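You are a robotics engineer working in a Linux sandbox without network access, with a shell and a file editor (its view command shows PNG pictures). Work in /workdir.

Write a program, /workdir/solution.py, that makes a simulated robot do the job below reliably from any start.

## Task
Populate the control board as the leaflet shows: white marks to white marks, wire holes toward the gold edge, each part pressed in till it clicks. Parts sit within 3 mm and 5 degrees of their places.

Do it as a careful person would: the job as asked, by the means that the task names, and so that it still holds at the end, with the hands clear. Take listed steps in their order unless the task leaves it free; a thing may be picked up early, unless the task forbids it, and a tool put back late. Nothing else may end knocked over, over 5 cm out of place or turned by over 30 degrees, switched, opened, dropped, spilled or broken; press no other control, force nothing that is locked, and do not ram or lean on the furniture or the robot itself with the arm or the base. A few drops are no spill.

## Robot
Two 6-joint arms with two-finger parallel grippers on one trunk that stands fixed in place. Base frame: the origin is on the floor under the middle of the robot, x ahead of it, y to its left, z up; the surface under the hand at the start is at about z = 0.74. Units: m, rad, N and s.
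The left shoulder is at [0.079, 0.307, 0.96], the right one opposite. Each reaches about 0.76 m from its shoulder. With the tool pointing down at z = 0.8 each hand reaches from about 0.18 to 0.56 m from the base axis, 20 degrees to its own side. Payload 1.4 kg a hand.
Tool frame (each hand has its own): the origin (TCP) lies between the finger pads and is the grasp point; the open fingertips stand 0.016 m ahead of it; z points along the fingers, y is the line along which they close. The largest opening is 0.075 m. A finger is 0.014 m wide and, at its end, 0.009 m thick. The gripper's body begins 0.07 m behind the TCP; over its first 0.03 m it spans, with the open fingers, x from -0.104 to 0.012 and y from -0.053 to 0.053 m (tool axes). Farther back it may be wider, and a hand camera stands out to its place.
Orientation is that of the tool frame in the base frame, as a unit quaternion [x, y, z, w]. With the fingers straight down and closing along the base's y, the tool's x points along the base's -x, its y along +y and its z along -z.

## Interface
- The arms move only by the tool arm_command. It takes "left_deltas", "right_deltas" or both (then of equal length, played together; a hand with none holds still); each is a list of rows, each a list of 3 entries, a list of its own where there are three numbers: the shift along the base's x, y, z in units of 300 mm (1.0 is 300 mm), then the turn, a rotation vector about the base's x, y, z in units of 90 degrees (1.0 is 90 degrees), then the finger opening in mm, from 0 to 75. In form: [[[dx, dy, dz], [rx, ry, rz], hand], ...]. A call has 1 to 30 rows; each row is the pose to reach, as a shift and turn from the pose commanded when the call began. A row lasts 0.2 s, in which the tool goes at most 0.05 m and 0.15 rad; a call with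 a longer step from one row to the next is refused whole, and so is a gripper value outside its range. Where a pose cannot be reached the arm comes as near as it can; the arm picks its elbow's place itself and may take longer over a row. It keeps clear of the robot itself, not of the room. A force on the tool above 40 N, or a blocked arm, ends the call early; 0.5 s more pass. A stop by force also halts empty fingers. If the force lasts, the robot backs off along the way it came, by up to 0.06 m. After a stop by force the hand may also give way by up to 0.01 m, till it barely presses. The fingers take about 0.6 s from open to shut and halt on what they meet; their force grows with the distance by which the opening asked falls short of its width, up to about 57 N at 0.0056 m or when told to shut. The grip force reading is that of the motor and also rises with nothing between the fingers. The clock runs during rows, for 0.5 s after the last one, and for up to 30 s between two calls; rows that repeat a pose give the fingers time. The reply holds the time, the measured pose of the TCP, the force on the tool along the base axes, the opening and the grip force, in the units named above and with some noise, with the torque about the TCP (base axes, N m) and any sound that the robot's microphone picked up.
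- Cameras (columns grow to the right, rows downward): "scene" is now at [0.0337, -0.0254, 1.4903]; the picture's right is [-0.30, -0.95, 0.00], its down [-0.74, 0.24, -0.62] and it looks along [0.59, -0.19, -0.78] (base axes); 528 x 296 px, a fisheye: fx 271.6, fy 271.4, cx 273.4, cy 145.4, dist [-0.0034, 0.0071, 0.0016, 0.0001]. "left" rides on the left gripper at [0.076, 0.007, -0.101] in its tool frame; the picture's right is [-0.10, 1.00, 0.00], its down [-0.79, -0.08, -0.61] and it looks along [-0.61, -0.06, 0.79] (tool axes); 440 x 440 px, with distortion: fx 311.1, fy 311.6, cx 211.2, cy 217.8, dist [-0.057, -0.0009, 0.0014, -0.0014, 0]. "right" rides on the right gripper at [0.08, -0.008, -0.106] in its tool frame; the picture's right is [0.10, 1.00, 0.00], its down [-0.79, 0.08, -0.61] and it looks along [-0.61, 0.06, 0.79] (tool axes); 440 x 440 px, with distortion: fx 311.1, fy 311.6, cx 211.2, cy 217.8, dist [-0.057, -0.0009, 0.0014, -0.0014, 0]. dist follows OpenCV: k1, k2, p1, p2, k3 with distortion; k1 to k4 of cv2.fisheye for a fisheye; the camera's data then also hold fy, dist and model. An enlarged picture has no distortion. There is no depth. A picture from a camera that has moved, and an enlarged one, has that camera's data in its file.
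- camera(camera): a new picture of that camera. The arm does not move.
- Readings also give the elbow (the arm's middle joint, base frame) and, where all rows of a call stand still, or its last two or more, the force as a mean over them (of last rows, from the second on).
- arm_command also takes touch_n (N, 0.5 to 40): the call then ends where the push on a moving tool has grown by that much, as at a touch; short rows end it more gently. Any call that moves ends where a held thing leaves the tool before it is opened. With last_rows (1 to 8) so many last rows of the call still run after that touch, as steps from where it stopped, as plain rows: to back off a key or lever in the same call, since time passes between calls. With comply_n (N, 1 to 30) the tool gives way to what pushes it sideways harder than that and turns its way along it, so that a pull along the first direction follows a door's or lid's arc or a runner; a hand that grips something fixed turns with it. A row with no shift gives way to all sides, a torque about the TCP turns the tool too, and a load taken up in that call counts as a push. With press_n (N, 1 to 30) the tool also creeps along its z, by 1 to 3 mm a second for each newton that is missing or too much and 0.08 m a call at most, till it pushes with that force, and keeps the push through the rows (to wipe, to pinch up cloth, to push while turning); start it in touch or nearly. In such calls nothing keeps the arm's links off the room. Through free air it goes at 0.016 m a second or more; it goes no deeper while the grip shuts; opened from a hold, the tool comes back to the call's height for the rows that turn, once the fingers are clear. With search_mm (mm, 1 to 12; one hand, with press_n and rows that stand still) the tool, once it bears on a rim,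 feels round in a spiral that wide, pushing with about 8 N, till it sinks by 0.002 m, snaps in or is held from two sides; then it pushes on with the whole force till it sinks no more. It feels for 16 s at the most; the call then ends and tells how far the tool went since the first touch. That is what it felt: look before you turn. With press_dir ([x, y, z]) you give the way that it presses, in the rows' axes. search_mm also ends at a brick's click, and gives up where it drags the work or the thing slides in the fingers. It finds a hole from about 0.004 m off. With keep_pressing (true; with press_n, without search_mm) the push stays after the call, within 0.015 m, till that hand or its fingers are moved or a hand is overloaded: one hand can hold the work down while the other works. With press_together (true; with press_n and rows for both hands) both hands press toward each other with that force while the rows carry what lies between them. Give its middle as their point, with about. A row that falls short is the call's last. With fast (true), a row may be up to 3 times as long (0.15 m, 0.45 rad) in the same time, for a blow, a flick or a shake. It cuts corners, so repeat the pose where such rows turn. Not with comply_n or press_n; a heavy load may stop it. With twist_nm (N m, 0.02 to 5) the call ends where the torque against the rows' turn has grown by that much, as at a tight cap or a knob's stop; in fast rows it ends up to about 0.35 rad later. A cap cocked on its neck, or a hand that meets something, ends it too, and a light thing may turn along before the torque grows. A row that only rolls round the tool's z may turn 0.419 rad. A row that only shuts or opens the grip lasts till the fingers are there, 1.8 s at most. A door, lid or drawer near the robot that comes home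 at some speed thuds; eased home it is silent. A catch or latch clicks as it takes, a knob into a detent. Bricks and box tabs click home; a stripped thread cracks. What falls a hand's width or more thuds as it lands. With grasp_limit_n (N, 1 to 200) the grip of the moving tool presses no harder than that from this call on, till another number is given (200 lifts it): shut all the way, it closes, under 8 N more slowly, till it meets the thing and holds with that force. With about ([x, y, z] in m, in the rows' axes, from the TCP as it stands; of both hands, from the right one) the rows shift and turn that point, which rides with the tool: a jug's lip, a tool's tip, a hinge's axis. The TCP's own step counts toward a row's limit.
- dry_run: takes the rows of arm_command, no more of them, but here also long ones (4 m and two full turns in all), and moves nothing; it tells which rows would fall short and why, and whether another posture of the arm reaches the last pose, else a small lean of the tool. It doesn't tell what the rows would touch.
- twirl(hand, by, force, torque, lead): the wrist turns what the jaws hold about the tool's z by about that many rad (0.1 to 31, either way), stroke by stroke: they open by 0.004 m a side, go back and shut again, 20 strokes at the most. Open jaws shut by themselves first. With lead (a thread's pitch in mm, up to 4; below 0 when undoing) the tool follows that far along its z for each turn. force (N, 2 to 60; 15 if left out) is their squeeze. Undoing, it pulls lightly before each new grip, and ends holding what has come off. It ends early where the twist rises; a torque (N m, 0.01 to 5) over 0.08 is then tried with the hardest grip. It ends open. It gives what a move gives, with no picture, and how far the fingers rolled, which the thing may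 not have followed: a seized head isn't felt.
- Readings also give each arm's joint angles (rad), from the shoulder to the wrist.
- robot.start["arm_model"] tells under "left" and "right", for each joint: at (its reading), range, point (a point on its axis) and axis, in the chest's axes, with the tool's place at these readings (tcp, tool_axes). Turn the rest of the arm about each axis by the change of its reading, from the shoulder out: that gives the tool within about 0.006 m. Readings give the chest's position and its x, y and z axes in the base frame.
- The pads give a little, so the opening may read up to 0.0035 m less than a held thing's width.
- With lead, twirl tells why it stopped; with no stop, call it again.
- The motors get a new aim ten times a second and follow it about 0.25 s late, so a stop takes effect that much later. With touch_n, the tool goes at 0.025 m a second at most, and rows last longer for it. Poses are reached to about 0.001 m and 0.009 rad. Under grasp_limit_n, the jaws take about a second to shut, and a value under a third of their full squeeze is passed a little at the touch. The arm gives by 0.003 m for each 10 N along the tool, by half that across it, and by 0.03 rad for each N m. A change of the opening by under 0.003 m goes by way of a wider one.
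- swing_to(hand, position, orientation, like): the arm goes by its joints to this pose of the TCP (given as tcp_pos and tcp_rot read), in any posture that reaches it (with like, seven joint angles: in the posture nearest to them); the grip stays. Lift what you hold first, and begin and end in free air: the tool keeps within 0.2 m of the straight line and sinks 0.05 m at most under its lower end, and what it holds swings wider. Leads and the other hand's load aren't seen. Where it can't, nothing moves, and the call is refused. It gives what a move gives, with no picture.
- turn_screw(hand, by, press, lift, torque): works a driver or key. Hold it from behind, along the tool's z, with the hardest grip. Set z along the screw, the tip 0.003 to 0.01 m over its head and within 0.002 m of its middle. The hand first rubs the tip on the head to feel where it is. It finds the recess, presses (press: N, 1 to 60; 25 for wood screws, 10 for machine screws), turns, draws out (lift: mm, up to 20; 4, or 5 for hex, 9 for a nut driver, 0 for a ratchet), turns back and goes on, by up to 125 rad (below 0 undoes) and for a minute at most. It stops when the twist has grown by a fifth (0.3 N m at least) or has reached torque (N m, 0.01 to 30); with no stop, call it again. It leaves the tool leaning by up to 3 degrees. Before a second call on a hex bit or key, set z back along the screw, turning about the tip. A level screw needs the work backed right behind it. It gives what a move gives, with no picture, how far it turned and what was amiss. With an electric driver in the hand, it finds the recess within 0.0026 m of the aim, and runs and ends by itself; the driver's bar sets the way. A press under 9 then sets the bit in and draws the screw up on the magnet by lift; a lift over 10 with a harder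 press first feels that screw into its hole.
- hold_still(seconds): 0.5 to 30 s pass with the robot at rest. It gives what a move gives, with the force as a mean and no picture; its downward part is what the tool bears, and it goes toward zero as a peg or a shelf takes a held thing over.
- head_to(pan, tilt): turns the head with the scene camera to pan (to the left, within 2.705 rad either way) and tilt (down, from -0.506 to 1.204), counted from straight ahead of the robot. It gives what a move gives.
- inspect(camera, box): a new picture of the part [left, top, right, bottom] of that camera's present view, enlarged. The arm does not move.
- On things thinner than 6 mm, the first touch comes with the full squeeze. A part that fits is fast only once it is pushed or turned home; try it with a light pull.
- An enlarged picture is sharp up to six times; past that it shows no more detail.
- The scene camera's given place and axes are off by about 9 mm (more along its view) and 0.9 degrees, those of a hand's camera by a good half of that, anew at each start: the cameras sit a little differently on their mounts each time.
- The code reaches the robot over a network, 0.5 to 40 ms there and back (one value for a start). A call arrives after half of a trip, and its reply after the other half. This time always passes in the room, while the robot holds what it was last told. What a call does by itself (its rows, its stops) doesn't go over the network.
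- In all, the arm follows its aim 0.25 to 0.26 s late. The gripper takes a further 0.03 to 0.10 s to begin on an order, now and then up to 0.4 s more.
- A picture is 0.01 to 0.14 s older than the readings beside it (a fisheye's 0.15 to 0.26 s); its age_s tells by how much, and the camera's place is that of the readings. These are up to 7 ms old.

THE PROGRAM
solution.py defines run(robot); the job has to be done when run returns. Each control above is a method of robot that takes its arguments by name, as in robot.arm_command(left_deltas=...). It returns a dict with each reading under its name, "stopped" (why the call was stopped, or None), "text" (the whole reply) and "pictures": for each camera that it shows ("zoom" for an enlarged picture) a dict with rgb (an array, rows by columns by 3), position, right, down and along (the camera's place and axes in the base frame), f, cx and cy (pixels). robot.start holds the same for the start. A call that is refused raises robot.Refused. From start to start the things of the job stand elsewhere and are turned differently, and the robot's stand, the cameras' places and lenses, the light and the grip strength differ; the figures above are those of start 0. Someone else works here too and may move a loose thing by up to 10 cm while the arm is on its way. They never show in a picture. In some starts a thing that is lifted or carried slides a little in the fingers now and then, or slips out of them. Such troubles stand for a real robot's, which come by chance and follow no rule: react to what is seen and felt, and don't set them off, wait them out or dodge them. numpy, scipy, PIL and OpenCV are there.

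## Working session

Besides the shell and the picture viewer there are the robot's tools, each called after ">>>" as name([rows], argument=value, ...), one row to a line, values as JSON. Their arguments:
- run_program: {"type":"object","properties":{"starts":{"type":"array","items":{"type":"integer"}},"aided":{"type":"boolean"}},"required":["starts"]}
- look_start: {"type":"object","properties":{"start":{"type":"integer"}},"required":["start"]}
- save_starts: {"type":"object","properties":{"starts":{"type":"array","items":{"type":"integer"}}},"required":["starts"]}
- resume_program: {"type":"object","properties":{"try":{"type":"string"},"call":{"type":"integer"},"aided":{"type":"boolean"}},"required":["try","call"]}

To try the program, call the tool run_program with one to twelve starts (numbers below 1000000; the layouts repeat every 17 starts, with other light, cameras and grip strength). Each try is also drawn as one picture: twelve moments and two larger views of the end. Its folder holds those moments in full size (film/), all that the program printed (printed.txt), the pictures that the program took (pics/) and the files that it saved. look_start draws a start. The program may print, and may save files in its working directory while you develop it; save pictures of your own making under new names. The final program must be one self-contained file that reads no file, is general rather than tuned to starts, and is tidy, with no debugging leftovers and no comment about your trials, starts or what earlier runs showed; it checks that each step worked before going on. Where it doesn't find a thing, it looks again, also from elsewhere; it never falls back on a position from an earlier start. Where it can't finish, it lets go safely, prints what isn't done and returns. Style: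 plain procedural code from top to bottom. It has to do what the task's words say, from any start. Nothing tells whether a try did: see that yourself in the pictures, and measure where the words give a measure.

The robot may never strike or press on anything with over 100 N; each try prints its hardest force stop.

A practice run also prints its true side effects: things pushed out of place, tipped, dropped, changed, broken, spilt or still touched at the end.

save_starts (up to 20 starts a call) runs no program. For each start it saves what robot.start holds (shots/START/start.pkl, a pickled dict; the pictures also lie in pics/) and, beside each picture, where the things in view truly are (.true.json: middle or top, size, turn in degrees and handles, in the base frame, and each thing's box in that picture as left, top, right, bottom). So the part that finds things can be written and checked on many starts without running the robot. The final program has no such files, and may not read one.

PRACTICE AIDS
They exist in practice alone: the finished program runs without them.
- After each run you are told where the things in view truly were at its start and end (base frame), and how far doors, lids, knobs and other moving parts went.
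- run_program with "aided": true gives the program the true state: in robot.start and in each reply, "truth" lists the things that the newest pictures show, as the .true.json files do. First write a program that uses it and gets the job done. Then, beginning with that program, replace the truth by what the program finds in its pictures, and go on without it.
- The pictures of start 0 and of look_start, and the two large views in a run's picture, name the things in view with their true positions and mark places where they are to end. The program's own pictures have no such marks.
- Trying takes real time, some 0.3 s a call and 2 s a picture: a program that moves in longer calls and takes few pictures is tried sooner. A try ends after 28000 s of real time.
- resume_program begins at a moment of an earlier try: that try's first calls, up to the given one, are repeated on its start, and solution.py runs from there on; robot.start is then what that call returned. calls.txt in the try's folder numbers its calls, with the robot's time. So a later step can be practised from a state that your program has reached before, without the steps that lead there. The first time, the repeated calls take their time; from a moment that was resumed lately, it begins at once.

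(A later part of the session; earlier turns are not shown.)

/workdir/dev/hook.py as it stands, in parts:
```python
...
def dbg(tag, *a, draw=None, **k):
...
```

>>> run_program(starts=[1,2,4,5,8,9,10,12,13,14,15,16], aided=true)

```text
start 1: the program ran to its end; ended at 1092 s after 808 calls; force stops 0; side effects: none; picture: runs/028_start1/film.png
truly, at the start (base frame, m): long chip middle [0.53, 0.379, 0.745], turned -142.0 degrees; short chip middle [0.45, 0.243, 0.745], turned -149.0 degrees; round blue capacitor middle [0.48, -0.16, 0.767], turned -144.0 degrees; round blue capacitor middle [0.48, -0.21, 0.767], turned -144.0 degrees; round blue capacitor middle [0.48, -0.26, 0.767], turned -144.0 degrees; black plug-in relay middle [0.409, 0.305, 0.755], turned 15.0 degrees; orange plug-in relay middle [0.462, 0.311, 0.755], turned -162.0 degrees; orange plug-in relay middle [0.507, 0.222, 0.755], turned 20.0 degrees; black plug-in relay middle [0.552, 0.435, 0.755], turned -13.0 degrees; yellow plug-in fuse middle [0.319, 0.055, 0.743], turned 3.0 degrees; purple plug-in fuse middle [0.348, -0.392, 0.743], turned -151.0 degrees; green terminal plug middle [0.624, -0.228, 0.751], turned -125.0 degrees; grey terminal plug middle [0.604, -0.143, 0.751], turned 178.0 degrees; white spacer middle [0.481, 0.374, 0.754], turned -159.0 degrees; white spacer middle [0.602, 0.024, 0.754], turned -32.0 degrees; display module middle [0.603, 0.232, 0.745], turned 7.0 degrees
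truly, at the end (base frame, m): long chip middle [0.44, 0.138, 0.762], turned -90.0 degrees; short chip middle [0.44, 0.048, 0.762], turned -89.0 degrees; round blue capacitor middle [0.388, 0.094, 0.767], turned -90.0 degrees; round blue capacitor middle [0.388, 0.03, 0.767], turned -90.0 degrees; round blue capacitor middle [0.388, 0.158, 0.767], turned -90.0 degrees; black plug-in relay middle [0.497, 0.17, 0.772], turned 90.0 degrees; orange plug-in relay middle [0.498, 0.124, 0.772], turned 90.0 degrees; orange plug-in relay middle [0.498, 0.078, 0.772], turned -91.0 degrees; black plug-in relay middle [0.498, 0.032, 0.772], turned -90.0 degrees; red plug-in fuse middle [0.428, -0.029, 0.767], turned 90.0 degrees; yellow plug-in fuse middle [0.401, -0.029, 0.767], turned 90.0 degrees; green terminal plug middle [0.506, -0.025, 0.768], turned -90.0 degrees; grey terminal plug middle [0.466, -0.026, 0.768], turned -91.0 degrees; white spacer middle [0.44, 0.18, 0.77], turned 35.0 degrees; white spacer middle [0.44, 0.096, 0.77], turned -121.0 degrees; display module middle [0.44, 0.138, 0.783], turned -90.0 degrees

start 2: the program ran to its end; ended at 1142 s after 847 calls; force stops 0; side effects: none; picture: runs/028_start2/film.png
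truly, at the start (base frame, m): long chip middle [0.559, 0.241, 0.745], turned -89.0 degrees; short chip middle [0.263, 0.441, 0.745], turned -18.0 degrees; round blue capacitor middle [0.43, -0.21, 0.767], turned -144.0 degrees; round blue capacitor middle [0.43, -0.26, 0.767], turned -144.0 degrees; round blue capacitor middle [0.43, -0.31, 0.767], turned -144.0 degrees; black plug-in relay middle [0.412, 0.38, 0.755], turned 41.0 degrees; orange plug-in relay middle [0.279, 0.278, 0.755], turned 55.0 degrees; orange plug-in relay middle [0.664, 0.228, 0.755], turned -60.0 degrees; black plug-in relay middle [0.302, 0.366, 0.755], turned 34.0 degrees; red plug-in fuse middle [0.354, -0.16, 0.743], turned 97.0 degrees; yellow plug-in fuse middle [0.29, -0.169, 0.743], turned 77.0 degrees; green terminal plug middle [0.543, -0.138, 0.751], turned 105.0 degrees; grey terminal plug middle [0.442, -0.376, 0.751], turned 9.0 degrees; white spacer middle [0.574, -0.219, 0.754], turned -127.0 degrees; white spacer middle [0.522, 0.088, 0.754], turned 43.0 degrees; display module middle [0.382, 0.27, 0.745], turned 65.0 degrees
truly, at the end (base frame, m): short chip middle [0.39, -0.002, 0.763], turned -90.0 degrees; round blue capacitor middle [0.338, 0.043, 0.766], turned -90.0 degrees; round blue capacitor middle [0.338, -0.021, 0.767], turned -90.0 degrees; round blue capacitor middle [0.338, 0.107, 0.767], turned -90.0 degrees; black plug-in relay middle [0.447, 0.12, 0.772], turned 90.0 degrees; orange plug-in relay middle [0.448, 0.074, 0.772], turned 90.0 degrees; orange plug-in relay middle [0.448, 0.027, 0.773], turned -91.0 degrees; black plug-in relay middle [0.448, -0.019, 0.772], turned -90.0 degrees; red plug-in fuse middle [0.378, -0.079, 0.767], turned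 90.0 degrees; yellow plug-in fuse middle [0.351, -0.079, 0.767], turned 90.0 degrees; green terminal plug middle [0.456, -0.076, 0.768], turned -90.0 degrees; grey terminal plug middle [0.416, -0.076, 0.767], turned -90.0 degrees; white spacer middle [0.39, 0.046, 0.77], turned 13.0 degrees; white spacer middle [0.39, 0.13, 0.77], turned -63.0 degrees; display module middle [0.39, 0.088, 0.783], turned -90.0 degrees

start 4: the program ran to its end; ended at 1114 s after 824 calls; force stops 0; side effects: none; picture: runs/028_start4/film.png
truly, at the start (base frame, m): long chip middle [0.454, 0.29, 0.745], turned -99.0 degrees; short chip middle [0.511, 0.374, 0.745], turned -44.0 degrees; round blue capacitor middle [0.48, -0.16, 0.767], turned -144.0 degrees; round blue capacitor middle [0.48, -0.21, 0.767], turned -144.0 degrees; round blue capacitor middle [0.48, -0.26, 0.767], turned -144.0 degrees; black plug-in relay middle [0.41, 0.396, 0.755], turned -144.0 degrees; orange plug-in relay middle [0.506, 0.279, 0.755], turned 39.0 degrees; orange plug-in relay middle [0.345, 0.255, 0.755], turned 27.0 degrees; red plug-in fuse middle [0.494, -0.356, 0.743], turned 98.0 degrees; yellow plug-in fuse middle [0.432, -0.123, 0.743], turned 109.0 degrees; purple plug-in fuse middle [0.642, -0.108, 0.743], turned -153.0 degrees; green terminal plug middle [0.315, -0.003, 0.751], turned 147.0 degrees; grey terminal plug middle [0.322, -0.331, 0.751], turned -139.0 degrees; white spacer middle [0.548, -0.114, 0.754], turned -162.0 degrees; white spacer middle [0.397, 0.314, 0.754], turned -115.0 degrees; display module middle [0.624, 0.163, 0.745], turned -125.0 degrees
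truly, at the end (base frame, m): short chip middle [0.44, 0.047, 0.763], turned -91.0 degrees; round blue capacitor middle [0.388, 0.029, 0.767], turned -90.0 degrees; round blue capacitor middle [0.388, 0.093, 0.767], turned -90.0 degrees; round blue capacitor middle [0.388, 0.157, 0.767], turned -90.0 degrees; black plug-in relay middle [0.498, 0.169, 0.772], turned 89.0 degrees; orange plug-in relay middle [0.498, 0.078, 0.772], turned -91.0 degrees; orange plug-in relay middle [0.498, 0.124, 0.772], turned -91.0 degrees; black plug-in relay middle [0.498, 0.032, 0.772], turned -90.0 degrees; red plug-in fuse middle [0.428, -0.03, 0.767], turned 90.0 degrees; yellow plug-in fuse middle [0.401, -0.029, 0.767], turned 90.0 degrees; green terminal plug middle [0.506, -0.027, 0.768], turned -90.0 degrees; grey terminal plug middle [0.466, -0.026, 0.768], turned -90.0 degrees; white spacer middle [0.44, 0.096, 0.77], turned -131.0 degrees; white spacer middle [0.44, 0.18, 0.77], turned 109.0 degrees; display module middle [0.44, 0.138, 0.783], turned -90.0 degrees

start 5: the program ran to its end; ended at 1002 s after 793 calls; force stops 0; side effects: none; picture: runs/028_start5/film.png
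truly, at the start (base frame, m): long chip middle [0.33, 0.318, 0.745], turned 79.0 degrees; short chip middle [0.283, 0.283, 0.745], turned 129.0 degrees; round blue capacitor middle [0.43, -0.16, 0.767], turned -144.0 degrees; round blue capacitor middle [0.43, -0.21, 0.767], turned -144.0 degrees; round blue capacitor middle [0.43, -0.26, 0.767], turned -144.0 degrees; black plug-in relay middle [0.454, 0.253, 0.755], turned -150.0 degrees; orange plug-in relay middle [0.472, 0.337, 0.755], turned -127.0 degrees; orange plug-in relay middle [0.377, 0.262, 0.755], turned -46.0 degrees; black plug-in relay middle [0.426, 0.392, 0.755], turned -100.0 degrees; red plug-in fuse middle [0.617, -0.197, 0.743], turned -46.0 degrees; yellow plug-in fuse middle [0.299, -0.313, 0.743], turned -37.0 degrees; purple plug-in fuse middle [0.257, -0.175, 0.743], turned -25.0 degrees; green terminal plug middle [0.263, -0.108, 0.751], turned -25.0 degrees; grey terminal plug middle [0.566, -0.074, 0.751], turned 31.0 degrees; white spacer middle [0.379, -0.133, 0.754], turned 135.0 degrees; white spacer middle [0.522, -0.11, 0.754], turned 118.0 degrees
truly, at the end (base frame, m): short chip middle [0.39, 0.048, 0.762], turned -90.0 degrees; round blue capacitor middle [0.338, 0.093, 0.767], turned -90.0 degrees; round blue capacitor middle [0.338, 0.029, 0.766], turned -90.0 degrees; round blue capacitor middle [0.338, 0.157, 0.767], turned -90.0 degrees; black plug-in relay middle [0.448, 0.032, 0.772], turned 90.0 degrees; orange plug-in relay middle [0.448, 0.124, 0.772], turned -90.0 degrees; orange plug-in relay middle [0.448, 0.078, 0.772], turned -90.0 degrees; black plug-in relay middle [0.447, 0.17, 0.772], turned -90.0 degrees; red plug-in fuse middle [0.378, -0.029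, 0.767], turned 90.0 degrees; yellow plug-in fuse middle [0.351, -0.03, 0.767], turned 90.0 degrees; green terminal plug middle [0.456, -0.026, 0.768], turned -90.0 degrees; grey terminal plug middle [0.416, -0.026, 0.768], turned -90.0 degrees; white spacer middle [0.39, 0.096, 0.77], turned 179.0 degrees; white spacer middle [0.39, 0.18, 0.77], turned 164.0 degrees; display module middle [0.39, 0.138, 0.783], turned -90.0 degrees

start 8: the program ran to its end; ended at 1098 s after 800 calls; force stops 0; side effects: none; picture: runs/028_start8/film.png
truly, at the start (base frame, m): long chip middle [0.654, 0.113, 0.745], turned -1.0 degrees; short chip middle [0.401, 0.349, 0.745], turned 88.0 degrees; round blue capacitor middle [0.53, -0.11, 0.767], turned -144.0 degrees; round blue capacitor middle [0.53, -0.16, 0.767], turned -144.0 degrees; round blue capacitor middle [0.53, -0.21, 0.767], turned -144.0 degrees; black plug-in relay middle [0.416, 0.419, 0.755], turned -152.0 degrees; orange plug-in relay middle [0.466, 0.459, 0.755], turned -168.0 degrees; black plug-in relay middle [0.518, 0.356, 0.755], turned -164.0 degrees; purple plug-in fuse middle [0.628, 0.056, 0.743], turned 1.0 degrees; green terminal plug middle [0.474, -0.214, 0.751], turned 150.0 degrees; grey terminal plug middle [0.493, -0.269, 0.751], turned -15.0 degrees; white spacer middle [0.551, -0.063, 0.754], turned 116.0 degrees; white spacer middle [0.373, -0.055, 0.754], turned -143.0 degrees; display module middle [0.549, 0.415, 0.745], turned -168.0 degrees; control board middle [0.49, 0.12, 0.763], turned -90.0 degrees
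truly, at the end (base frame, m): short chip middle [0.49, 0.098, 0.761], turned -91.0 degrees; round blue capacitor middle [0.438, 0.144, 0.766], turned -90.0 degrees; round blue capacitor middle [0.438, 0.08, 0.767], turned -90.0 degrees; round blue capacitor middle [0.438, 0.208, 0.767], turned -90.0 degrees; black plug-in relay middle [0.548, 0.22, 0.772], turned -90.0 degrees; orange plug-in relay middle [0.548, 0.128, 0.772], turned 89.0 degrees; orange plug-in relay middle [0.548, 0.174, 0.772], turned -90.0 degrees; black plug-in relay middle [0.547, 0.082, 0.772], turned -90.0 degrees; red plug-in fuse middle [0.478, 0.022, 0.767], turned 90.0 degrees; yellow plug-in fuse middle [0.451, 0.021, 0.767], turned 90.0 degrees; green terminal plug middle [0.556, 0.024, 0.768], turned -89.0 degrees; grey terminal plug middle [0.516, 0.025, 0.767], turned -90.0 degrees; white spacer middle [0.49, 0.146, 0.77], turned 43.0 degrees; white spacer middle [0.49, 0.23, 0.77], turned 68.0 degrees; display module middle [0.49, 0.188, 0.783], turned 90.0 degrees

start 9: the program ran to its end; ended at 1065 s after 772 calls; force stops 0; side effects: none; picture: runs/028_start9/film.png
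truly, at the start (base frame, m): long chip middle [0.387, 0.157, 0.745], turned -21.0 degrees; short chip middle [0.399, 0.252, 0.745], turned -105.0 degrees; round blue capacitor middle [0.53, -0.26, 0.767], turned -144.0 degrees; round blue capacitor middle [0.53, -0.36, 0.767], turned -144.0 degrees; black plug-in relay middle [0.665, 0.052, 0.755], turned -22.0 degrees; orange plug-in relay middle [0.545, 0.346, 0.755], turned 144.0 degrees; orange plug-in relay middle [0.542, 0.191, 0.755], turned 106.0 degrees; black plug-in relay middle [0.457, 0.236, 0.755], turned 93.0 degrees; red plug-in fuse middle [0.49, -0.23, 0.743], turned 45.0 degrees; yellow plug-in fuse middle [0.451, -0.291, 0.745], turned 123.0 degrees; purple plug-in fuse middle [0.419, -0.431, 0.743], turned 126.0 degrees; green terminal plug middle [0.378, -0.204, 0.751], turned -161.0 degrees; grey terminal plug middle [0.623, -0.195, 0.751], turned 74.0 degrees; white spacer middle [0.582, 0.154, 0.754], turned -53.0 degrees; white spacer middle [0.517, 0.149, 0.754], turned 65.0 degrees; display module middle [0.628, 0.245, 0.745], turned -84.0 degrees
truly, at the end (base frame, m): short chip middle [0.49, -0.051, 0.762], turned -90.0 degrees; round blue capacitor middle [0.438, -0.005, 0.767], turned -90.0 degrees; round blue capacitor middle [0.438, -0.07, 0.767], turned -90.0 degrees; round blue capacitor middle [0.438, 0.058, 0.767], turned -90.0 degrees; black plug-in relay middle [0.548, -0.068, 0.772], turned -90.0 degrees; orange plug-in relay middle [0.548, 0.024, 0.772], turned 90.0 degrees; orange plug-in relay middle [0.548, -0.022, 0.772], turned 88.0 degrees; black plug-in relay middle [0.548, 0.07, 0.772], turned 90.0 degrees; red plug-in fuse middle [0.478, -0.128, 0.767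], turned 90.0 degrees; yellow plug-in fuse middle [0.451, -0.128, 0.767], turned 90.0 degrees; green terminal plug middle [0.556, -0.125, 0.768], turned -90.0 degrees; grey terminal plug middle [0.516, -0.125, 0.767], turned -90.0 degrees; white spacer middle [0.49, 0.08, 0.77], turned -159.0 degrees; white spacer middle [0.49, -0.004, 0.77], turned -69.0 degrees; display module middle [0.49, 0.038, 0.783], turned 90.0 degrees

start 10: the program ran to its end; ended at 998 s after 733 calls; force stops 0; side effects: none; picture: runs/028_start10/film.png
truly, at the start (base frame, m): long chip middle [0.42, 0.369, 0.745], turned 167.0 degrees; short chip middle [0.358, 0.446, 0.745], turned -83.0 degrees; round blue capacitor middle [0.48, -0.16, 0.767], turned -144.0 degrees; round blue capacitor middle [0.48, -0.21, 0.767], turned -144.0 degrees; round blue capacitor middle [0.48, -0.26, 0.767], turned -144.0 degrees; black plug-in relay middle [0.543, 0.367, 0.755], turned 35.0 degrees; orange plug-in relay middle [0.32, 0.144, 0.755], turned 29.0 degrees; orange plug-in relay middle [0.574, 0.068, 0.755], turned -37.0 degrees; black plug-in relay middle [0.46, 0.311, 0.755], turned 154.0 degrees; red plug-in fuse middle [0.338, -0.246, 0.743], turned 157.0 degrees; yellow plug-in fuse middle [0.544, -0.166, 0.743], turned 15.0 degrees; green terminal plug middle [0.343, -0.317, 0.751], turned 101.0 degrees; white spacer middle [0.553, -0.086, 0.754], turned -7.0 degrees; white spacer middle [0.59, -0.046, 0.754], turned -18.0 degrees; display module middle [0.575, 0.214, 0.745], turned 61.0 degrees
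truly, at the end (base frame, m): short chip middle [0.44, 0.048, 0.762], turned -91.0 degrees; round blue capacitor middle [0.388, 0.093, 0.767], turned -90.0 degrees; round blue capacitor middle [0.388, 0.029, 0.766], turned -90.0 degrees; round blue capacitor middle [0.388, 0.157, 0.766], turned -90.0 degrees; black plug-in relay middle [0.497, 0.032, 0.772], turned 90.0 degrees; orange plug-in relay middle [0.498, 0.124, 0.772], turned -90.0 degrees; orange plug-in relay middle [0.498, 0.078, 0.772], turned -90.0 degrees; black plug-in relay middle [0.498, 0.17, 0.772], turned 89.0 degrees; red plug-in fuse middle [0.428, -0.029, 0.767], turned 90.0 degrees; yellow plug-in fuse middle [0.401, -0.03, 0.767], turned 90.0 degrees; green terminal plug middle [0.506, -0.027, 0.768], turned -90.0 degrees; grey terminal plug middle [0.466, -0.027, 0.767], turned -90.0 degrees; white spacer middle [0.44, 0.18, 0.77], turned 53.0 degrees; white spacer middle [0.44, 0.096, 0.77], turned 26.0 degrees; display module middle [0.44, 0.138, 0.783], turned -90.0 degrees

start 12: the program ran to its end; ended at 904 s after 673 calls; force stops 0; side effects: none; picture: runs/028_start12/film.png
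truly, at the start (base frame, m): long chip middle [0.517, 0.082, 0.745], turned 54.0 degrees; short chip middle [0.425, 0.175, 0.745], turned -149.0 degrees; round blue capacitor middle [0.38, -0.31, 0.767], turned -144.0 degrees; round blue capacitor middle [0.38, -0.36, 0.767], turned -144.0 degrees; round blue capacitor middle [0.38, -0.41, 0.767], turned -144.0 degrees; black plug-in relay middle [0.445, 0.331, 0.755], turned 88.0 degrees; orange plug-in relay middle [0.589, 0.247, 0.755], turned -50.0 degrees; orange plug-in relay middle [0.42, 0.248, 0.755], turned 68.0 degrees; black plug-in relay middle [0.354, 0.209, 0.755], turned 95.0 degrees; red plug-in fuse middle [0.233, -0.279, 0.743], turned 159.0 degrees; yellow plug-in fuse middle [0.398, -0.256, 0.743], turned -45.0 degrees; purple plug-in fuse middle [0.267, -0.469, 0.743], turned 83.0 degrees; green terminal plug middle [0.478, -0.432, 0.751], turned 119.0 degrees; grey terminal plug middle [0.22, -0.439, 0.751], turned -163.0 degrees; white spacer middle [0.461, -0.27, 0.754], turned 90.0 degrees; white spacer middle [0.482, -0.202, 0.754], turned -92.0 degrees
truly, at the end (base frame, m): long chip middle [0.34, -0.011, 0.761], turned -90.0 degrees; short chip middle [0.34, -0.102, 0.762], turned -90.0 degrees; round blue capacitor middle [0.288, -0.056, 0.766], turned -90.0 degrees; round blue capacitor middle [0.288, -0.12, 0.766], turned -90.0 degrees; round blue capacitor middle [0.288, 0.008, 0.767], turned -90.0 degrees; black plug-in relay middle [0.398, -0.117, 0.772], turned -90.0 degrees; orange plug-in relay middle [0.398, -0.071, 0.772], turned -91.0 degrees; orange plug-in relay middle [0.398, -0.026, 0.772], turned 89.0 degrees; black plug-in relay middle [0.398, 0.02, 0.772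], turned 90.0 degrees; red plug-in fuse middle [0.328, -0.179, 0.767], turned 90.0 degrees; yellow plug-in fuse middle [0.301, -0.178, 0.767], turned 90.0 degrees; green terminal plug middle [0.406, -0.175, 0.768], turned -90.0 degrees; grey terminal plug middle [0.366, -0.175, 0.768], turned -89.0 degrees; white spacer middle [0.34, 0.03, 0.77], turned 178.0 degrees; white spacer middle [0.34, -0.054, 0.77], turned -29.0 degrees; display module middle [0.34, -0.012, 0.783], turned 90.0 degrees

start 13: the program ran to its end; ended at 1038 s after 778 calls; force stops 0; side effects: none; picture: runs/028_start13/film.png
truly, at the start (base frame, m): long chip middle [0.323, 0.312, 0.745], turned 54.0 degrees; short chip middle [0.313, 0.431, 0.745], turned 53.0 degrees; round blue capacitor middle [0.43, -0.11, 0.767], turned -144.0 degrees; round blue capacitor middle [0.43, -0.16, 0.767], turned -144.0 degrees; round blue capacitor middle [0.43, -0.21, 0.767], turned -144.0 degrees; black plug-in relay middle [0.455, 0.488, 0.755], turned 19.0 degrees; orange plug-in relay middle [0.572, 0.291, 0.755], turned -82.0 degrees; orange plug-in relay middle [0.562, 0.175, 0.755], turned 151.0 degrees; black plug-in relay middle [0.271, 0.298, 0.755], turned -73.0 degrees; red plug-in fuse middle [0.605, -0.178, 0.743], turned 22.0 degrees; yellow plug-in fuse middle [0.505, 0.144, 0.743], turned -115.0 degrees; purple plug-in fuse middle [0.588, 0.065, 0.743], turned -110.0 degrees; green terminal plug middle [0.488, -0.053, 0.751], turned -1.0 degrees; grey terminal plug middle [0.373, -0.126, 0.751], turned -108.0 degrees; white spacer middle [0.566, 0.111, 0.754], turned -15.0 degrees; white spacer middle [0.255, -0.011, 0.754], turned 147.0 degrees
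truly, at the end (base frame, m): short chip middle [0.39, 0.098, 0.763], turned -90.0 degrees; round blue capacitor middle [0.338, 0.144, 0.767], turned -90.0 degrees; round blue capacitor middle [0.338, 0.08, 0.767], turned -90.0 degrees; round blue capacitor middle [0.338, 0.208, 0.767], turned -90.0 degrees; black plug-in relay middle [0.447, 0.22, 0.772], turned 89.0 degrees; orange plug-in relay middle [0.448, 0.128, 0.772], turned 89.0 degrees; orange plug-in relay middle [0.448, 0.175, 0.772], turned -91.0 degrees; black plug-in relay middle [0.448, 0.082, 0.772], turned -91.0 degrees; red plug-in fuse middle [0.378, 0.022, 0.767], turned 90.0 degrees; yellow plug-in fuse middle [0.351, 0.022, 0.767], turned 90.0 degrees; green terminal plug middle [0.456, 0.025, 0.768], turned -90.0 degrees; grey terminal plug middle [0.416, 0.025, 0.768], turned -90.0 degrees; white spacer middle [0.39, 0.23, 0.77], turned -16.0 degrees; white spacer middle [0.39, 0.146, 0.77], turned -4.0 degrees; display module middle [0.39, 0.188, 0.783], turned -90.0 degrees

start 14: the program ran to its end; ended at 1097 s after 804 calls; force stops 0; side effects: none; picture: runs/028_start14/film.png
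truly, at the start (base frame, m): long chip middle [0.42, 0.341, 0.745], turned 2.0 degrees; short chip middle [0.436, 0.121, 0.745], turned 116.0 degrees; round blue capacitor middle [0.43, -0.31, 0.767], turned -144.0 degrees; round blue capacitor middle [0.43, -0.36, 0.767], turned -144.0 degrees; round blue capacitor middle [0.43, -0.41, 0.767], turned -144.0 degrees; black plug-in relay middle [0.29, 0.194, 0.755], turned 44.0 degrees; orange plug-in relay middle [0.322, 0.099, 0.755], turned 109.0 degrees; orange plug-in relay middle [0.407, 0.249, 0.755], turned 54.0 degrees; black plug-in relay middle [0.276, -0.01, 0.755], turned 81.0 degrees; red plug-in fuse middle [0.516, -0.249, 0.743], turned -53.0 degrees; yellow plug-in fuse middle [0.614, -0.08, 0.743], turned 148.0 degrees; purple plug-in fuse middle [0.564, -0.436, 0.743], turned 24.0 degrees; green terminal plug middle [0.472, -0.275, 0.751], turned -91.0 degrees; grey terminal plug middle [0.552, -0.086, 0.751], turned 42.0 degrees; white spacer middle [0.267, 0.097, 0.754], turned 105.0 degrees; white spacer middle [0.434, -0.248, 0.754], turned 126.0 degrees
truly, at the end (base frame, m): short chip middle [0.39, -0.102, 0.761], turned -89.0 degrees; round blue capacitor middle [0.338, -0.121, 0.766], turned -90.0 degrees; round blue capacitor middle [0.338, -0.057, 0.767], turned -90.0 degrees; round blue capacitor middle [0.338, 0.007, 0.766], turned -90.0 degrees; black plug-in relay middle [0.448, 0.019, 0.772], turned 90.0 degrees; orange plug-in relay middle [0.448, -0.026, 0.772], turned 89.0 degrees; orange plug-in relay middle [0.448, -0.073, 0.772], turned 90.0 degrees; black plug-in relay middle [0.448, -0.118, 0.772], turned 91.0 degrees; green terminal plug middle [0.456, -0.176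, 0.768], turned -90.0 degrees; grey terminal plug middle [0.416, -0.177, 0.768], turned -90.0 degrees; white spacer middle [0.39, 0.03, 0.77], turned 134.0 degrees; white spacer middle [0.39, -0.054, 0.77], turned -158.0 degrees; display module middle [0.39, -0.012, 0.783], turned 90.0 degrees

start 15: the program ran to its end; ended at 1177 s after 827 calls; force stops 0; side effects: none; picture: runs/028_start15/film.png
truly, at the start (base frame, m): long chip middle [0.583, 0.354, 0.745], turned 23.0 degrees; short chip middle [0.608, 0.123, 0.745], turned 47.0 degrees; round blue capacitor middle [0.48, -0.26, 0.767], turned -144.0 degrees; round blue capacitor middle [0.48, -0.31, 0.767], turned -144.0 degrees; round blue capacitor middle [0.48, -0.36, 0.767], turned -144.0 degrees; black plug-in relay middle [0.399, 0.451, 0.755], turned 42.0 degrees; orange plug-in relay middle [0.558, 0.255, 0.755], turned 62.0 degrees; orange plug-in relay middle [0.349, 0.349, 0.755], turned 85.0 degrees; black plug-in relay middle [0.316, 0.108, 0.755], turned -66.0 degrees; green terminal plug middle [0.672, -0.101, 0.751], turned 124.0 degrees; grey terminal plug middle [0.306, -0.348, 0.751], turned -21.0 degrees; white spacer middle [0.484, 0.144, 0.754], turned -144.0 degrees; display module middle [0.419, 0.261, 0.745], turned 172.0 degrees
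truly, at the end (base frame, m): short chip middle [0.44, -0.052, 0.761], turned -91.0 degrees; round blue capacitor middle [0.388, 0.058, 0.767], turned -90.0 degrees; round blue capacitor middle [0.388, -0.07, 0.767], turned -90.0 degrees; round blue capacitor middle [0.388, -0.006, 0.767], turned -90.0 degrees; black plug-in relay middle [0.498, -0.068, 0.773], turned -90.0 degrees; orange plug-in relay middle [0.498, 0.024, 0.772], turned 90.0 degrees; orange plug-in relay middle [0.498, -0.022, 0.772], turned -90.0 degrees; black plug-in relay middle [0.498, 0.07, 0.772], turned -90.0 degrees; red plug-in fuse middle [0.428, -0.129, 0.767], turned 90.0 degrees; yellow plug-in fuse middle [0.401, -0.129, 0.767], turned 90.0 degrees; green terminal plug middle [0.506, -0.126, 0.768], turned -90.0 degrees; grey terminal plug middle [0.466, -0.126, 0.768], turned -89.0 degrees; white spacer middle [0.44, 0.08, 0.77], turned 96.0 degrees; white spacer middle [0.44, -0.004, 0.77], turned 80.0 degrees; display module middle [0.44, 0.038, 0.783], turned 90.0 degrees

start 16: the program ran to its end; ended at 1141 s after 856 calls; force stops 0; side effects: none; picture: runs/028_start16/film.png
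truly, at the start (base frame, m): long chip middle [0.51, 0.385, 0.745], turned 7.0 degrees; short chip middle [0.393, 0.3, 0.745], turned 124.0 degrees; round blue capacitor middle [0.48, -0.26, 0.767], turned -144.0 degrees; round blue capacitor middle [0.48, -0.31, 0.767], turned -144.0 degrees; round blue capacitor middle [0.48, -0.36, 0.767], turned -144.0 degrees; black plug-in relay middle [0.634, 0.058, 0.755], turned 178.0 degrees; orange plug-in relay middle [0.396, 0.155, 0.755], turned -179.0 degrees; orange plug-in relay middle [0.402, 0.226, 0.755], turned -76.0 degrees; black plug-in relay middle [0.415, 0.363, 0.755], turned -62.0 degrees; red plug-in fuse middle [0.647, -0.375, 0.743], turned 43.0 degrees; yellow plug-in fuse middle [0.604, 0.008, 0.743], turned 76.0 degrees; purple plug-in fuse middle [0.483, -0.409, 0.743], turned -56.0 degrees; green terminal plug middle [0.64, -0.174, 0.751], turned 115.0 degrees; grey terminal plug middle [0.571, -0.203, 0.751], turned -105.0 degrees; white spacer middle [0.53, -0.21, 0.754], turned -62.0 degrees; white spacer middle [0.57, 0.064, 0.754], turned 57.0 degrees
truly, at the end (base frame, m): short chip middle [0.44, -0.052, 0.761], turned -90.0 degrees; round blue capacitor middle [0.388, -0.007, 0.767], turned -90.0 degrees; round blue capacitor middle [0.388, -0.071, 0.767], turned -90.0 degrees; round blue capacitor middle [0.388, 0.057, 0.767], turned -90.0 degrees; black plug-in relay middle [0.498, -0.069, 0.772], turned 90.0 degrees; orange plug-in relay middle [0.498, 0.023, 0.772], turned -90.0 degrees; orange plug-in relay middle [0.498, -0.023, 0.772], turned -90.0 degrees; black plug-in relay middle [0.498, 0.07, 0.772], turned -91.0 degrees; red plug-in fuse middle [0.428, -0.13, 0.767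], turned 90.0 degrees; yellow plug-in fuse middle [0.401, -0.129, 0.767], turned 89.0 degrees; green terminal plug middle [0.506, -0.126, 0.768], turned -90.0 degrees; grey terminal plug middle [0.466, -0.126, 0.768], turned -90.0 degrees; white spacer middle [0.44, 0.08, 0.77], turned 32.0 degrees; white spacer middle [0.44, -0.004, 0.77], turned -49.0 degrees; display module middle [0.44, 0.038, 0.783], turned -90.0 degrees
```

```bash
cd /workdir && cat > dev/sum.py <<'EOF'
import sys,glob,re,collections
for d in sorted(glob.glob('/workdir/runs/%s_start*'%sys.argv[1]),key=lambda d:int(d.split('start')[1])):
    L=[l.split() for l in open(d+'/dbg.txt')]; parts=[]; cur=None
    for l in L:
        if l[1]=='=====': cur=collections.Counter(); cur['name']=''.join(w[:3] for w in l[2:]); cur['n']=l[0]; parts.append(cur)
        elif cur is not None:
            k=l[1]
            if k=='!': k='pop' if 'pop' in l[2] else 'snap' if l[2]=='snap' else 'reach' if 'reach' in ' '.join(l) else 'stop' if l[2]=='None' else l[2]
            if k=='left': k='noclick' if 'False' in l[2] else 'ok'
            if k=='board' and 'False' in l[2]: k='nosight'
            if k=='grasp':
                ch=[float(x) for x in re.findall(r'-?[\d.]+(?:e[-+]\d+)?',' '.join(l).split('change=')[1])]
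                if (ch[3]**2+ch[5]**2)**.5>4.5: cur['slid']+=1
                if float(l[2].split('=')[1])<0.5: cur['lowscore']+=1
            cur[k]+=1
    out=[]
    for p in parts:
        f=['%s%d'%(k,p[k]) for k,lim in (('noclick',0),('pop',0),('LOST',0),('wiggle',0),('regrip',0),('stop',0),('reach',0),('survey',0),('nosight',1),('slid',0),('lowscore',0),('pivot',1),('layover',1),('snap',1),('entered',6),('thud',0),('drag',0)) if p[k]>lim]
        if not p['ok'] and not p['noclick']: f.append('FAILED')
        if f: out.append('%s@%s:%s'%(p['name'],p['n'],','.join(f)))
    print(d.split('/')[-1],len(parts),' '.join(out),'|',open(d+'/printed.txt').read().strip()[-200:])
EOF
python3 dev/sum.py 028; python3 dev/sum.py 027
```

```text
028_start1 17 lonchi@59:wiggle1,regrip1 cap@134:wiggle1,regrip1,stop2 cap@197:layover2 redfus@419:survey1 greplu@656:survey1 | 
028_start2 17 lonchi@57:wiggle1,regrip2,slid1 orarel@360:wiggle1,slid1,lowscore1,entered7 redfus@445:survey1 spa@771:survey1 | 
028_start4 17 lonchi@58:wiggle1,regrip1 shochi@98:wiggle1,regrip1 cap@184:stop1,layover2 blarel@370:wiggle1,stop1 yelfus@491:wiggle1 purfus@568:survey1 | 
028_start5 17 lonchi@59:wiggle1,regrip2,survey1 dis@731:survey1 | 
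028_start8 17 lonchi@60:wiggle1 shochi@102:wiggle1,regrip1 cap@144:wiggle1,regrip1,stop2 orarel@338:wiggle1,entered8 | 
028_start9 17 lonchi@60:wiggle1,regrip1 shochi@107:wiggle1,regrip1 spa@660:survey1 | 
028_start10 17 lonchi@59:wiggle1,regrip1 shochi@98:wiggle1,regrip1 | 
028_start12 17 redfus@368:survey1 | 
028_start13 17 cap@192:layover2 yelfus@424:stop1,survey1 | 
028_start14 17 shochi@93:survey2 blarel@301:entered7 | 
028_start15 17 lonchi@59:wiggle1,regrip1 shochi@101:wiggle1,regrip1,stop2 cap@226:wiggle1,regrip2 blarel@391:survey1,slid1,lowscore2 spa@769:pop1,wiggle1,snap2 | 
028_start16 17 lonchi@59:wiggle1,regrip1,survey1 shochi@113:wiggle1,regrip3 blarel@413:lowscore1 spa@743:survey1 | 
027_start0 17 lonchi@58:wiggle1,regrip1 shochi@108:wiggle1,regrip1 purfus@547:LOST1,stop1,survey1 | 
027_start3 12 cap@105:layover2 blarel@338:slid1 redfus@426:slid1 yelfus@481:slid1 purfus@554:FAILED | Not done: purple fuse
027_start7 10 shochi@97:wiggle1,regrip1 redfus@418:LOST1,survey7,FAILED | Not done: red fuse
027_start11 12 yelfus@398:wiggle1,reach3 purfus@465:FAILED | Not done: purple fuse
```

```bash
cd /workdir && wc -l src/*.py dev/hook.py && cat mk.sh && cat src/00_head.py src/10_kin.py src/20_board.py
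```

```text
   64 src/00_head.py
   86 src/10_kin.py
  122 src/20_board.py
  138 src/22_solids.py
   80 src/24_shapes.py
   34 src/25_job.py
  118 src/26_find.py
  107 src/28_survey.py
  139 src/30_cal.py
  201 src/40_room.py
  183 src/50_plan.py
  175 src/60_pick.py
  159 src/70_seat.py
  103 src/80_run.py
   52 dev/hook.py
 1761 total
#!/bin/bash
# usage: mk.sh file...  -> solution.py = src + given dev files + hook
cd /workdir; cat src/*.py "$@" dev/hook.py > solution.py; python3 -c "import ast;ast.parse(open('solution.py').read())"
"""Populate the control board in the order of its leaflet.

All places are given in the board's frame: the origin is the middle of the board's top face, z points up and
the gold edge lies toward -x. Lengths are in m, unless a table says mm.
"""
import functools
import itertools

import cv2
import numpy as np
from scipy.spatial import ConvexHull, cKDTree
from scipy.spatial.transform import Rotation

S = {}  # all that is known about the robot and the bench
SIDE = {"left": 1, "right": -1}
TABLE = -0.016
X, Y, Z = np.eye(3)


# ---------------------------------------------------------------- poses (4 x 4 matrices)

def rot(v):
    return cv2.Rodrigues(np.asarray(v, float))[0]


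def rotvec(R):
    return Rotation.from_matrix(R).as_rotvec()


def pose(p=(0, 0, 0), R=np.eye(3)):
    T = np.eye(4)
    T[:3, :3], T[:3, 3] = R, p
    return T


def turn(axis, degrees):
    return pose(R=rot(np.radians(degrees) * axis))


def inv(T):
    return pose(-T[:3, :3].T @ T[:3, 3], T[:3, :3].T)


def apply(T, points):
    return np.asarray(points) @ T[:3, :3].T + T[:3, 3]


def nudge(T, d):
    """T turned about its own origin by d[:3] and shifted by d[3:]."""
    return pose(T[:3, 3] + d[3:], rot(d[:3]) @ T[:3, :3])


def gap(A, B):
    """The nudge that takes A to B."""
    return np.r_[rotvec(B[:3, :3] @ A[:3, :3].T), B[:3, 3] - A[:3, 3]]


def raised(T, height):
    return pose([0, 0, height]) @ T


def norm(v):
    return np.linalg.norm(v, axis=-1)


# ---------------------------------------------------------------- the arms' geometry

LOW = np.array([-2.583, -1.536, 0.035, -1.536, 0.035, -2.059])
HIGH = np.array([3.019, 2.059, 3.054, 1.536, 3.107, 2.059])
DOWN = turn(Y, 180)
CHEST = 0.96 * Z


def forward(hand, q):
    """The tool's pose in the robot's base frame, and each joint's axis and a point on it."""
    s = SIDE[hand]
    links = [([0.06, 0.3 * s, 0.96], -s * Z, 0), ([0.02, 0, 0], Y, 0), ([0, 0, 0.264], Y, np.pi / 2),
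             ([0.245, 0, 0.06], Y, np.pi / 2), ([0, 0, -0.074], s * X, np.pi / 2), ([0, 0, 0], s * Z, 0)]
    T, axes, points = np.eye(4), [], []
    for (offset, axis, zero), angle in zip(links, q):
        T = T @ pose(offset, rot(axis * (angle - zero)))
        axes.append(T[:3, :3] @ axis)
        points.append(T[:3, 3])
    return T @ DOWN @ pose([0.044, 0, 0.1663]), np.array(axes), np.array(points)


def backward(hand, T):
    """Joint angles for tool poses (..., 4, 4) in the base frame; NaN where they are out of reach."""
    s = SIDE[hand]
    x, z = T[..., :3, 0], T[..., :3, 2]
    w = T[..., :3, 3] - 0.1663 * z - 0.044 * x - [0.06, 0.3 * s, 0.96]
    a = np.arctan2(w[..., 1], w[..., 0])
    out = np.stack([np.cos(a), np.sin(a), 0 * a], -1)
    side = np.stack([-np.sin(a), np.cos(a), 0 * a], -1)
    b = np.arctan2(-(z * out).sum(-1), -z[..., 2])
    c = np.arcsin(np.clip((z * side).sum(-1), -1, 1))
    ahead = out * np.cos(b)[..., None] - Z * np.sin(b)[..., None]
    d = np.arctan2((T[..., :3, 1] * ahead).sum(-1) * -1, -(x * ahead).sum(-1))
    r = np.hypot(w[..., 0], w[..., 1]) - 0.02 + 0.074 * np.sin(b)
    h = w[..., 2] + 0.074 * np.cos(b)
    upper, fore = 0.264, np.hypot(0.245, 0.06)
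    k = (r * r + h * h - upper ** 2 - fore ** 2) / (2 * upper * fore)
    bend = np.arccos(np.where(np.abs(k) < 1, k, np.nan))
    shoulder = np.arctan2(r, h) - np.arctan2(fore * np.sin(bend), upper + fore * np.cos(bend))
    elbow = bend + np.arctan2(0.06, 0.245)
    return np.stack([-s * a, shoulder, elbow, np.pi + b - shoulder - elbow, np.pi / 2 + s * c, s * d], -1)


def sag(q):
    """How far the wrist's joints give under the gripper's weight."""
    return np.sin(q[..., 1:4].sum(-1, keepdims=True)) * [0, 0, 0, 0.017, 0, 0] + np.cos(q) * [0, 0, 0, 0, 0.008, 0]


def tool_at(hand, q):
    """Where the tool truly is when the motors read q."""
    arm = S[hand]
    return arm["base"] @ forward(hand, q + arm["offsets"] + sag(q))[0]


def joints_for(hand, T):
    """What the motors read when the tool truly is at T."""
    arm = S[hand]
    q = backward(hand, inv(arm["base"]) @ T) - arm["offsets"]
    return q - sag(q - sag(q))


def as_read(hand, T):
    """The pose that the robot reads when the tool truly is at T."""
    return forward(hand, joints_for(hand, T))[0]


def room(hand, T):
    """How far (rad) the joints stay from their ends and the arm from its full stretch; below 0 out of reach."""
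    q = joints_for(hand, T)
    ends = np.minimum(q - LOW, HIGH - q).min(-1)
    return np.nan_to_num(np.minimum(ends, np.minimum(q[..., 2] - 0.4, 2.85 - q[..., 2]) / 2), nan=-1)


def joints(hand):
    return np.delete(S["now"][hand + "_joint angles"], 2)


def tool(hand):
    return tool_at(hand, joints(hand))


def read_pose(hand):
    now = S["now"]
    return pose(now[hand + "_tcp_pos"], Rotation.from_quat(now[hand + "_tcp_rot"]).as_matrix())


# ---------------------------------------------------------------- pictures, and the board as a landmark

# The vias of the board's print (x, y in 0.01 mm).
VIAS = np.array([pair.split(",") + [0] for pair in """
    -7768,10765 -7418,-10113 -7418,-9695 -6028,-4310 -5968,-3039 -5935,1274 -5768,-6045 -5694,-4068 -4808,-9690
    -4655,8392 -4654,1550 -4622,9641 -4562,-2937 -4531,-5935 -4396,1433 -4201,-842 -4096,5133 -3950,5840 -3917,10003
    -3843,5374 -3694,1724 -3550,-5538 -3507,11184 -3482,4342 -3452,10090 -3446,-4371 -3364,9203 -3320,5605
    -3300,6673 -3243,414 -3229,8021 -3160,2882 -3032,11067 -2957,-1977 -2811,9733 -2798,-3548 -2787,9953 -2727,-2181
    -2712,-336 -2701,4981 -2699,10251 -2686,146 -2669,-1680 -2596,-769 -2593,3265 -2539,-6591 -2413,2721 -2376,-2533
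    -2362,-3471 -2340,-147 -2317,-3787 -2311,-1833 -2275,-9514 -2268,5416 -2220,-4103 -2217,-2922 -2152,1854
    -2017,9473 -1986,-7086 -1984,-6570 -1924,-6460 -1903,-3622 -1891,673 -1869,3004 -1783,6910 -1680,-4722
    -1644,-2699 -1618,2380 -1495,-6701 -1479,894 -1445,1337 -1440,-4947 -1312,2628 -1269,3032 -1244,204 -1184,-5110
    -1059,11274 -988,10922 -870,-6423 -435,2606 -151,1605 190,1939 223,-6590 1104,3526 1282,-9787 1334,-9553
    1348,-4892 1415,69 1418,1462 1469,-9764 1476,11372 1494,-9518 1558,695 1664,11081 1831,8825 2143,6114 2154,-6376
    2156,-616 2174,-5818 2220,4870 2359,744 2636,4347 2809,-1357 2966,-2510 2969,5822 2987,946 3037,-6989 3058,-4939
    3229,-2458 3380,9650 3557,9876 3569,-517 3610,-1462 3758,-5136 3789,5341 3821,4331 3827,-6317 3885,3099
    3891,9492 4035,6886 4148,-899 4334,-1647 4412,-1402 4471,1081 4613,11179 4627,8272 4690,8416 4754,7204 5127,7398
    5360,-1284 5455,3699 5534,2733 5708,2649 5938,8307 6848,-2098 7115,7547
    """.split()], float) * 1e-5
VIA_TREE = cKDTree(VIAS)


def given_pose(picture):
    return pose(picture["position"], np.array([picture["right"], picture["down"], picture["along"]]).T)


def project(view, points):
    d = apply(inv(view["T"]), points)
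    return d[..., :2] / d[..., 2:] * view["f"] + view["c"]


def on_plane(view, pixels, height):
    rays = np.c_[(pixels - view["c"]) / view["f"], np.ones(len(pixels))] @ view["T"][:3, :3].T
    eye = view["T"][:3, 3]
    return eye + rays * (height - eye[2]) / rays[:, 2:]


def pixel_slopes(view, points, pivot):
    """How the pixels of points move (n, 2, 6) when the points are nudged about the pivot."""
    d = apply(inv(view["T"]), points)
    A = np.zeros((len(d), 2, 3))
    A[:, 0, 0] = A[:, 1, 1] = 1 / d[:, 2]
    A[:, :, 2] = -d[:, :2] / d[:, 2:] ** 2
    A = view["f"] * A @ view["T"][:3, :3].T
    return np.concatenate([np.cross((points - pivot)[:, None], A), A], 2)


def top_view(view, corner, size, step, height):
    """The picture as seen from straight above; the row grows toward -x and the column toward -y."""
    K = np.array([[view["f"], 0, view["c"][0]], [0, view["f"], view["c"][1]], [0, 0, 1]])
    grid = np.c_[-step * Y, -step * X, np.r_[corner, height] - view["T"][:3, 3]]
    shape = round(size[1] / step), round(size[0] / step)
    return cv2.warpPerspective(view["rgb"], K @ view["T"][:3, :3].T @ grid, shape,
                               flags=cv2.INTER_CUBIC | cv2.WARP_INVERSE_MAP)


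def bright_dots(view):
    """The pixels of small bright dots on green ground, the clearest first."""
    step, corner = 0.00025, np.array([0.1, 0.14])
    top = top_view(view, corner, 2 * corner, step, 0).astype(np.float32)
    red, green, blue = cv2.split(top)
    soft = cv2.GaussianBlur(red, (0, 0), 2.4)
    xx, yy, xy = (cv2.Sobel(soft, -1, *order) for order in ((2, 0), (0, 2), (1, 1)))
    peak = -(xx + yy) / 2 - np.hypot((xx - yy) / 2, xy)
    ground = cv2.blur(np.float32((green > 1.06 * red + 3) & (green > 1.06 * blue)), (21, 21)) > 0.55
    i, j = np.nonzero(((peak == cv2.dilate(peak, np.ones((5, 5)))) & (peak > 2.3) & ground)[1:-1, 1:-1])
    best = np.argsort(-peak[i + 1, j + 1])[:220]
    i, j = i[best] + 1, j[best] + 1
    fine = [(a - b) / (2 * (a + b - 2 * peak[i, j]) - 1e-9)
            for a, b in ((peak[i - 1, j], peak[i + 1, j]), (peak[i, j - 1], peak[i, j + 1]))]
    return project(view, np.c_[corner - step * np.c_[i + fine[0], j + fine[1]], 0 * i])


def fit_vias(view, pixels, pairs, prior, doubt, tolerances):
    """Move the view's camera till its dots lie on vias; gives the view, its covariance and the matches' count."""
    view, weight = dict(view), np.linalg.inv(doubt)
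    for tolerance in tolerances:
        if pairs is None:
            distance, index = VIA_TREE.query(on_plane(view, pixels, 0), distance_upper_bound=tolerance)
            pairs = VIAS[index[distance < 1]], pixels[distance < 1]
        (points, seen), pairs = pairs, None
        for _ in range(3):
            miss = project(view, points) - seen
            J = -pixel_slopes(view, points, view["T"][:3, 3]).reshape(-1, 6)
            w = np.repeat(1 / (0.3 ** 2 + 0.3 * (miss ** 2).sum(1)), 2)
            H = J.T @ (J * w[:, None]) + weight
            view["T"] = nudge(view["T"], -np.linalg.solve(H, J.T @ (w * miss.ravel()) + weight @ gap(prior, view["T"])))
    return view, np.linalg.inv(H), int((norm(miss) < 0.7).sum())


def register(view, doubt, reach):
    """Find the camera's pose from the vias in its picture, which may lie up to reach from where they are expected.

    Gives the corrected view and its covariance, or None.
    """
    pixels = bright_dots(view)
    dots, guesses = on_plane(view, pixels, 0), []
    for dot in dots[:30]:
        near = norm(dots - dot) < 0.03
        anchors = VIAS[norm(VIAS - dot) < reach]
        if near.sum() < 5 or not len(anchors):
            continue
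        for degrees in (-6, -3, 0, 3, 6) if reach > 0.01 else (0,):
            for scale in (0.93, 1, 1.07) if reach > 0.01 else (1,):
                pattern = scale * apply(turn(Z, degrees), dots[near] - dot)
                distance, index = VIA_TREE.query(anchors[:, None] + pattern, distance_upper_bound=0.0015)
                score = np.exp(-(distance / 0.001) ** 2).sum(1)
                k = score.argmax()
                guesses.append((score[k], (VIAS[index[k][distance[k] < 1]], pixels[near][distance[k] < 1])))
    fits = [fit_vias(view, pixels, pairs, view["T"], doubt, (0, 0.0015, 0.001, 0.0006))
            for _, pairs in sorted(guesses, key=lambda guess: -guess[0])[:8]]
    if not fits:
        return None
    best = max(fits, key=lambda fit: fit[2])[0]
    best, cover, count = fit_vias(best, bright_dots(best), None, view["T"], doubt, (0.0007, 0.0005))
    return (best, cover) if count >= (20 if reach > 0.01 else 10) else None


def spread(radians, metres):
    return np.diag(np.repeat([radians, metres], 3) ** 2)
```

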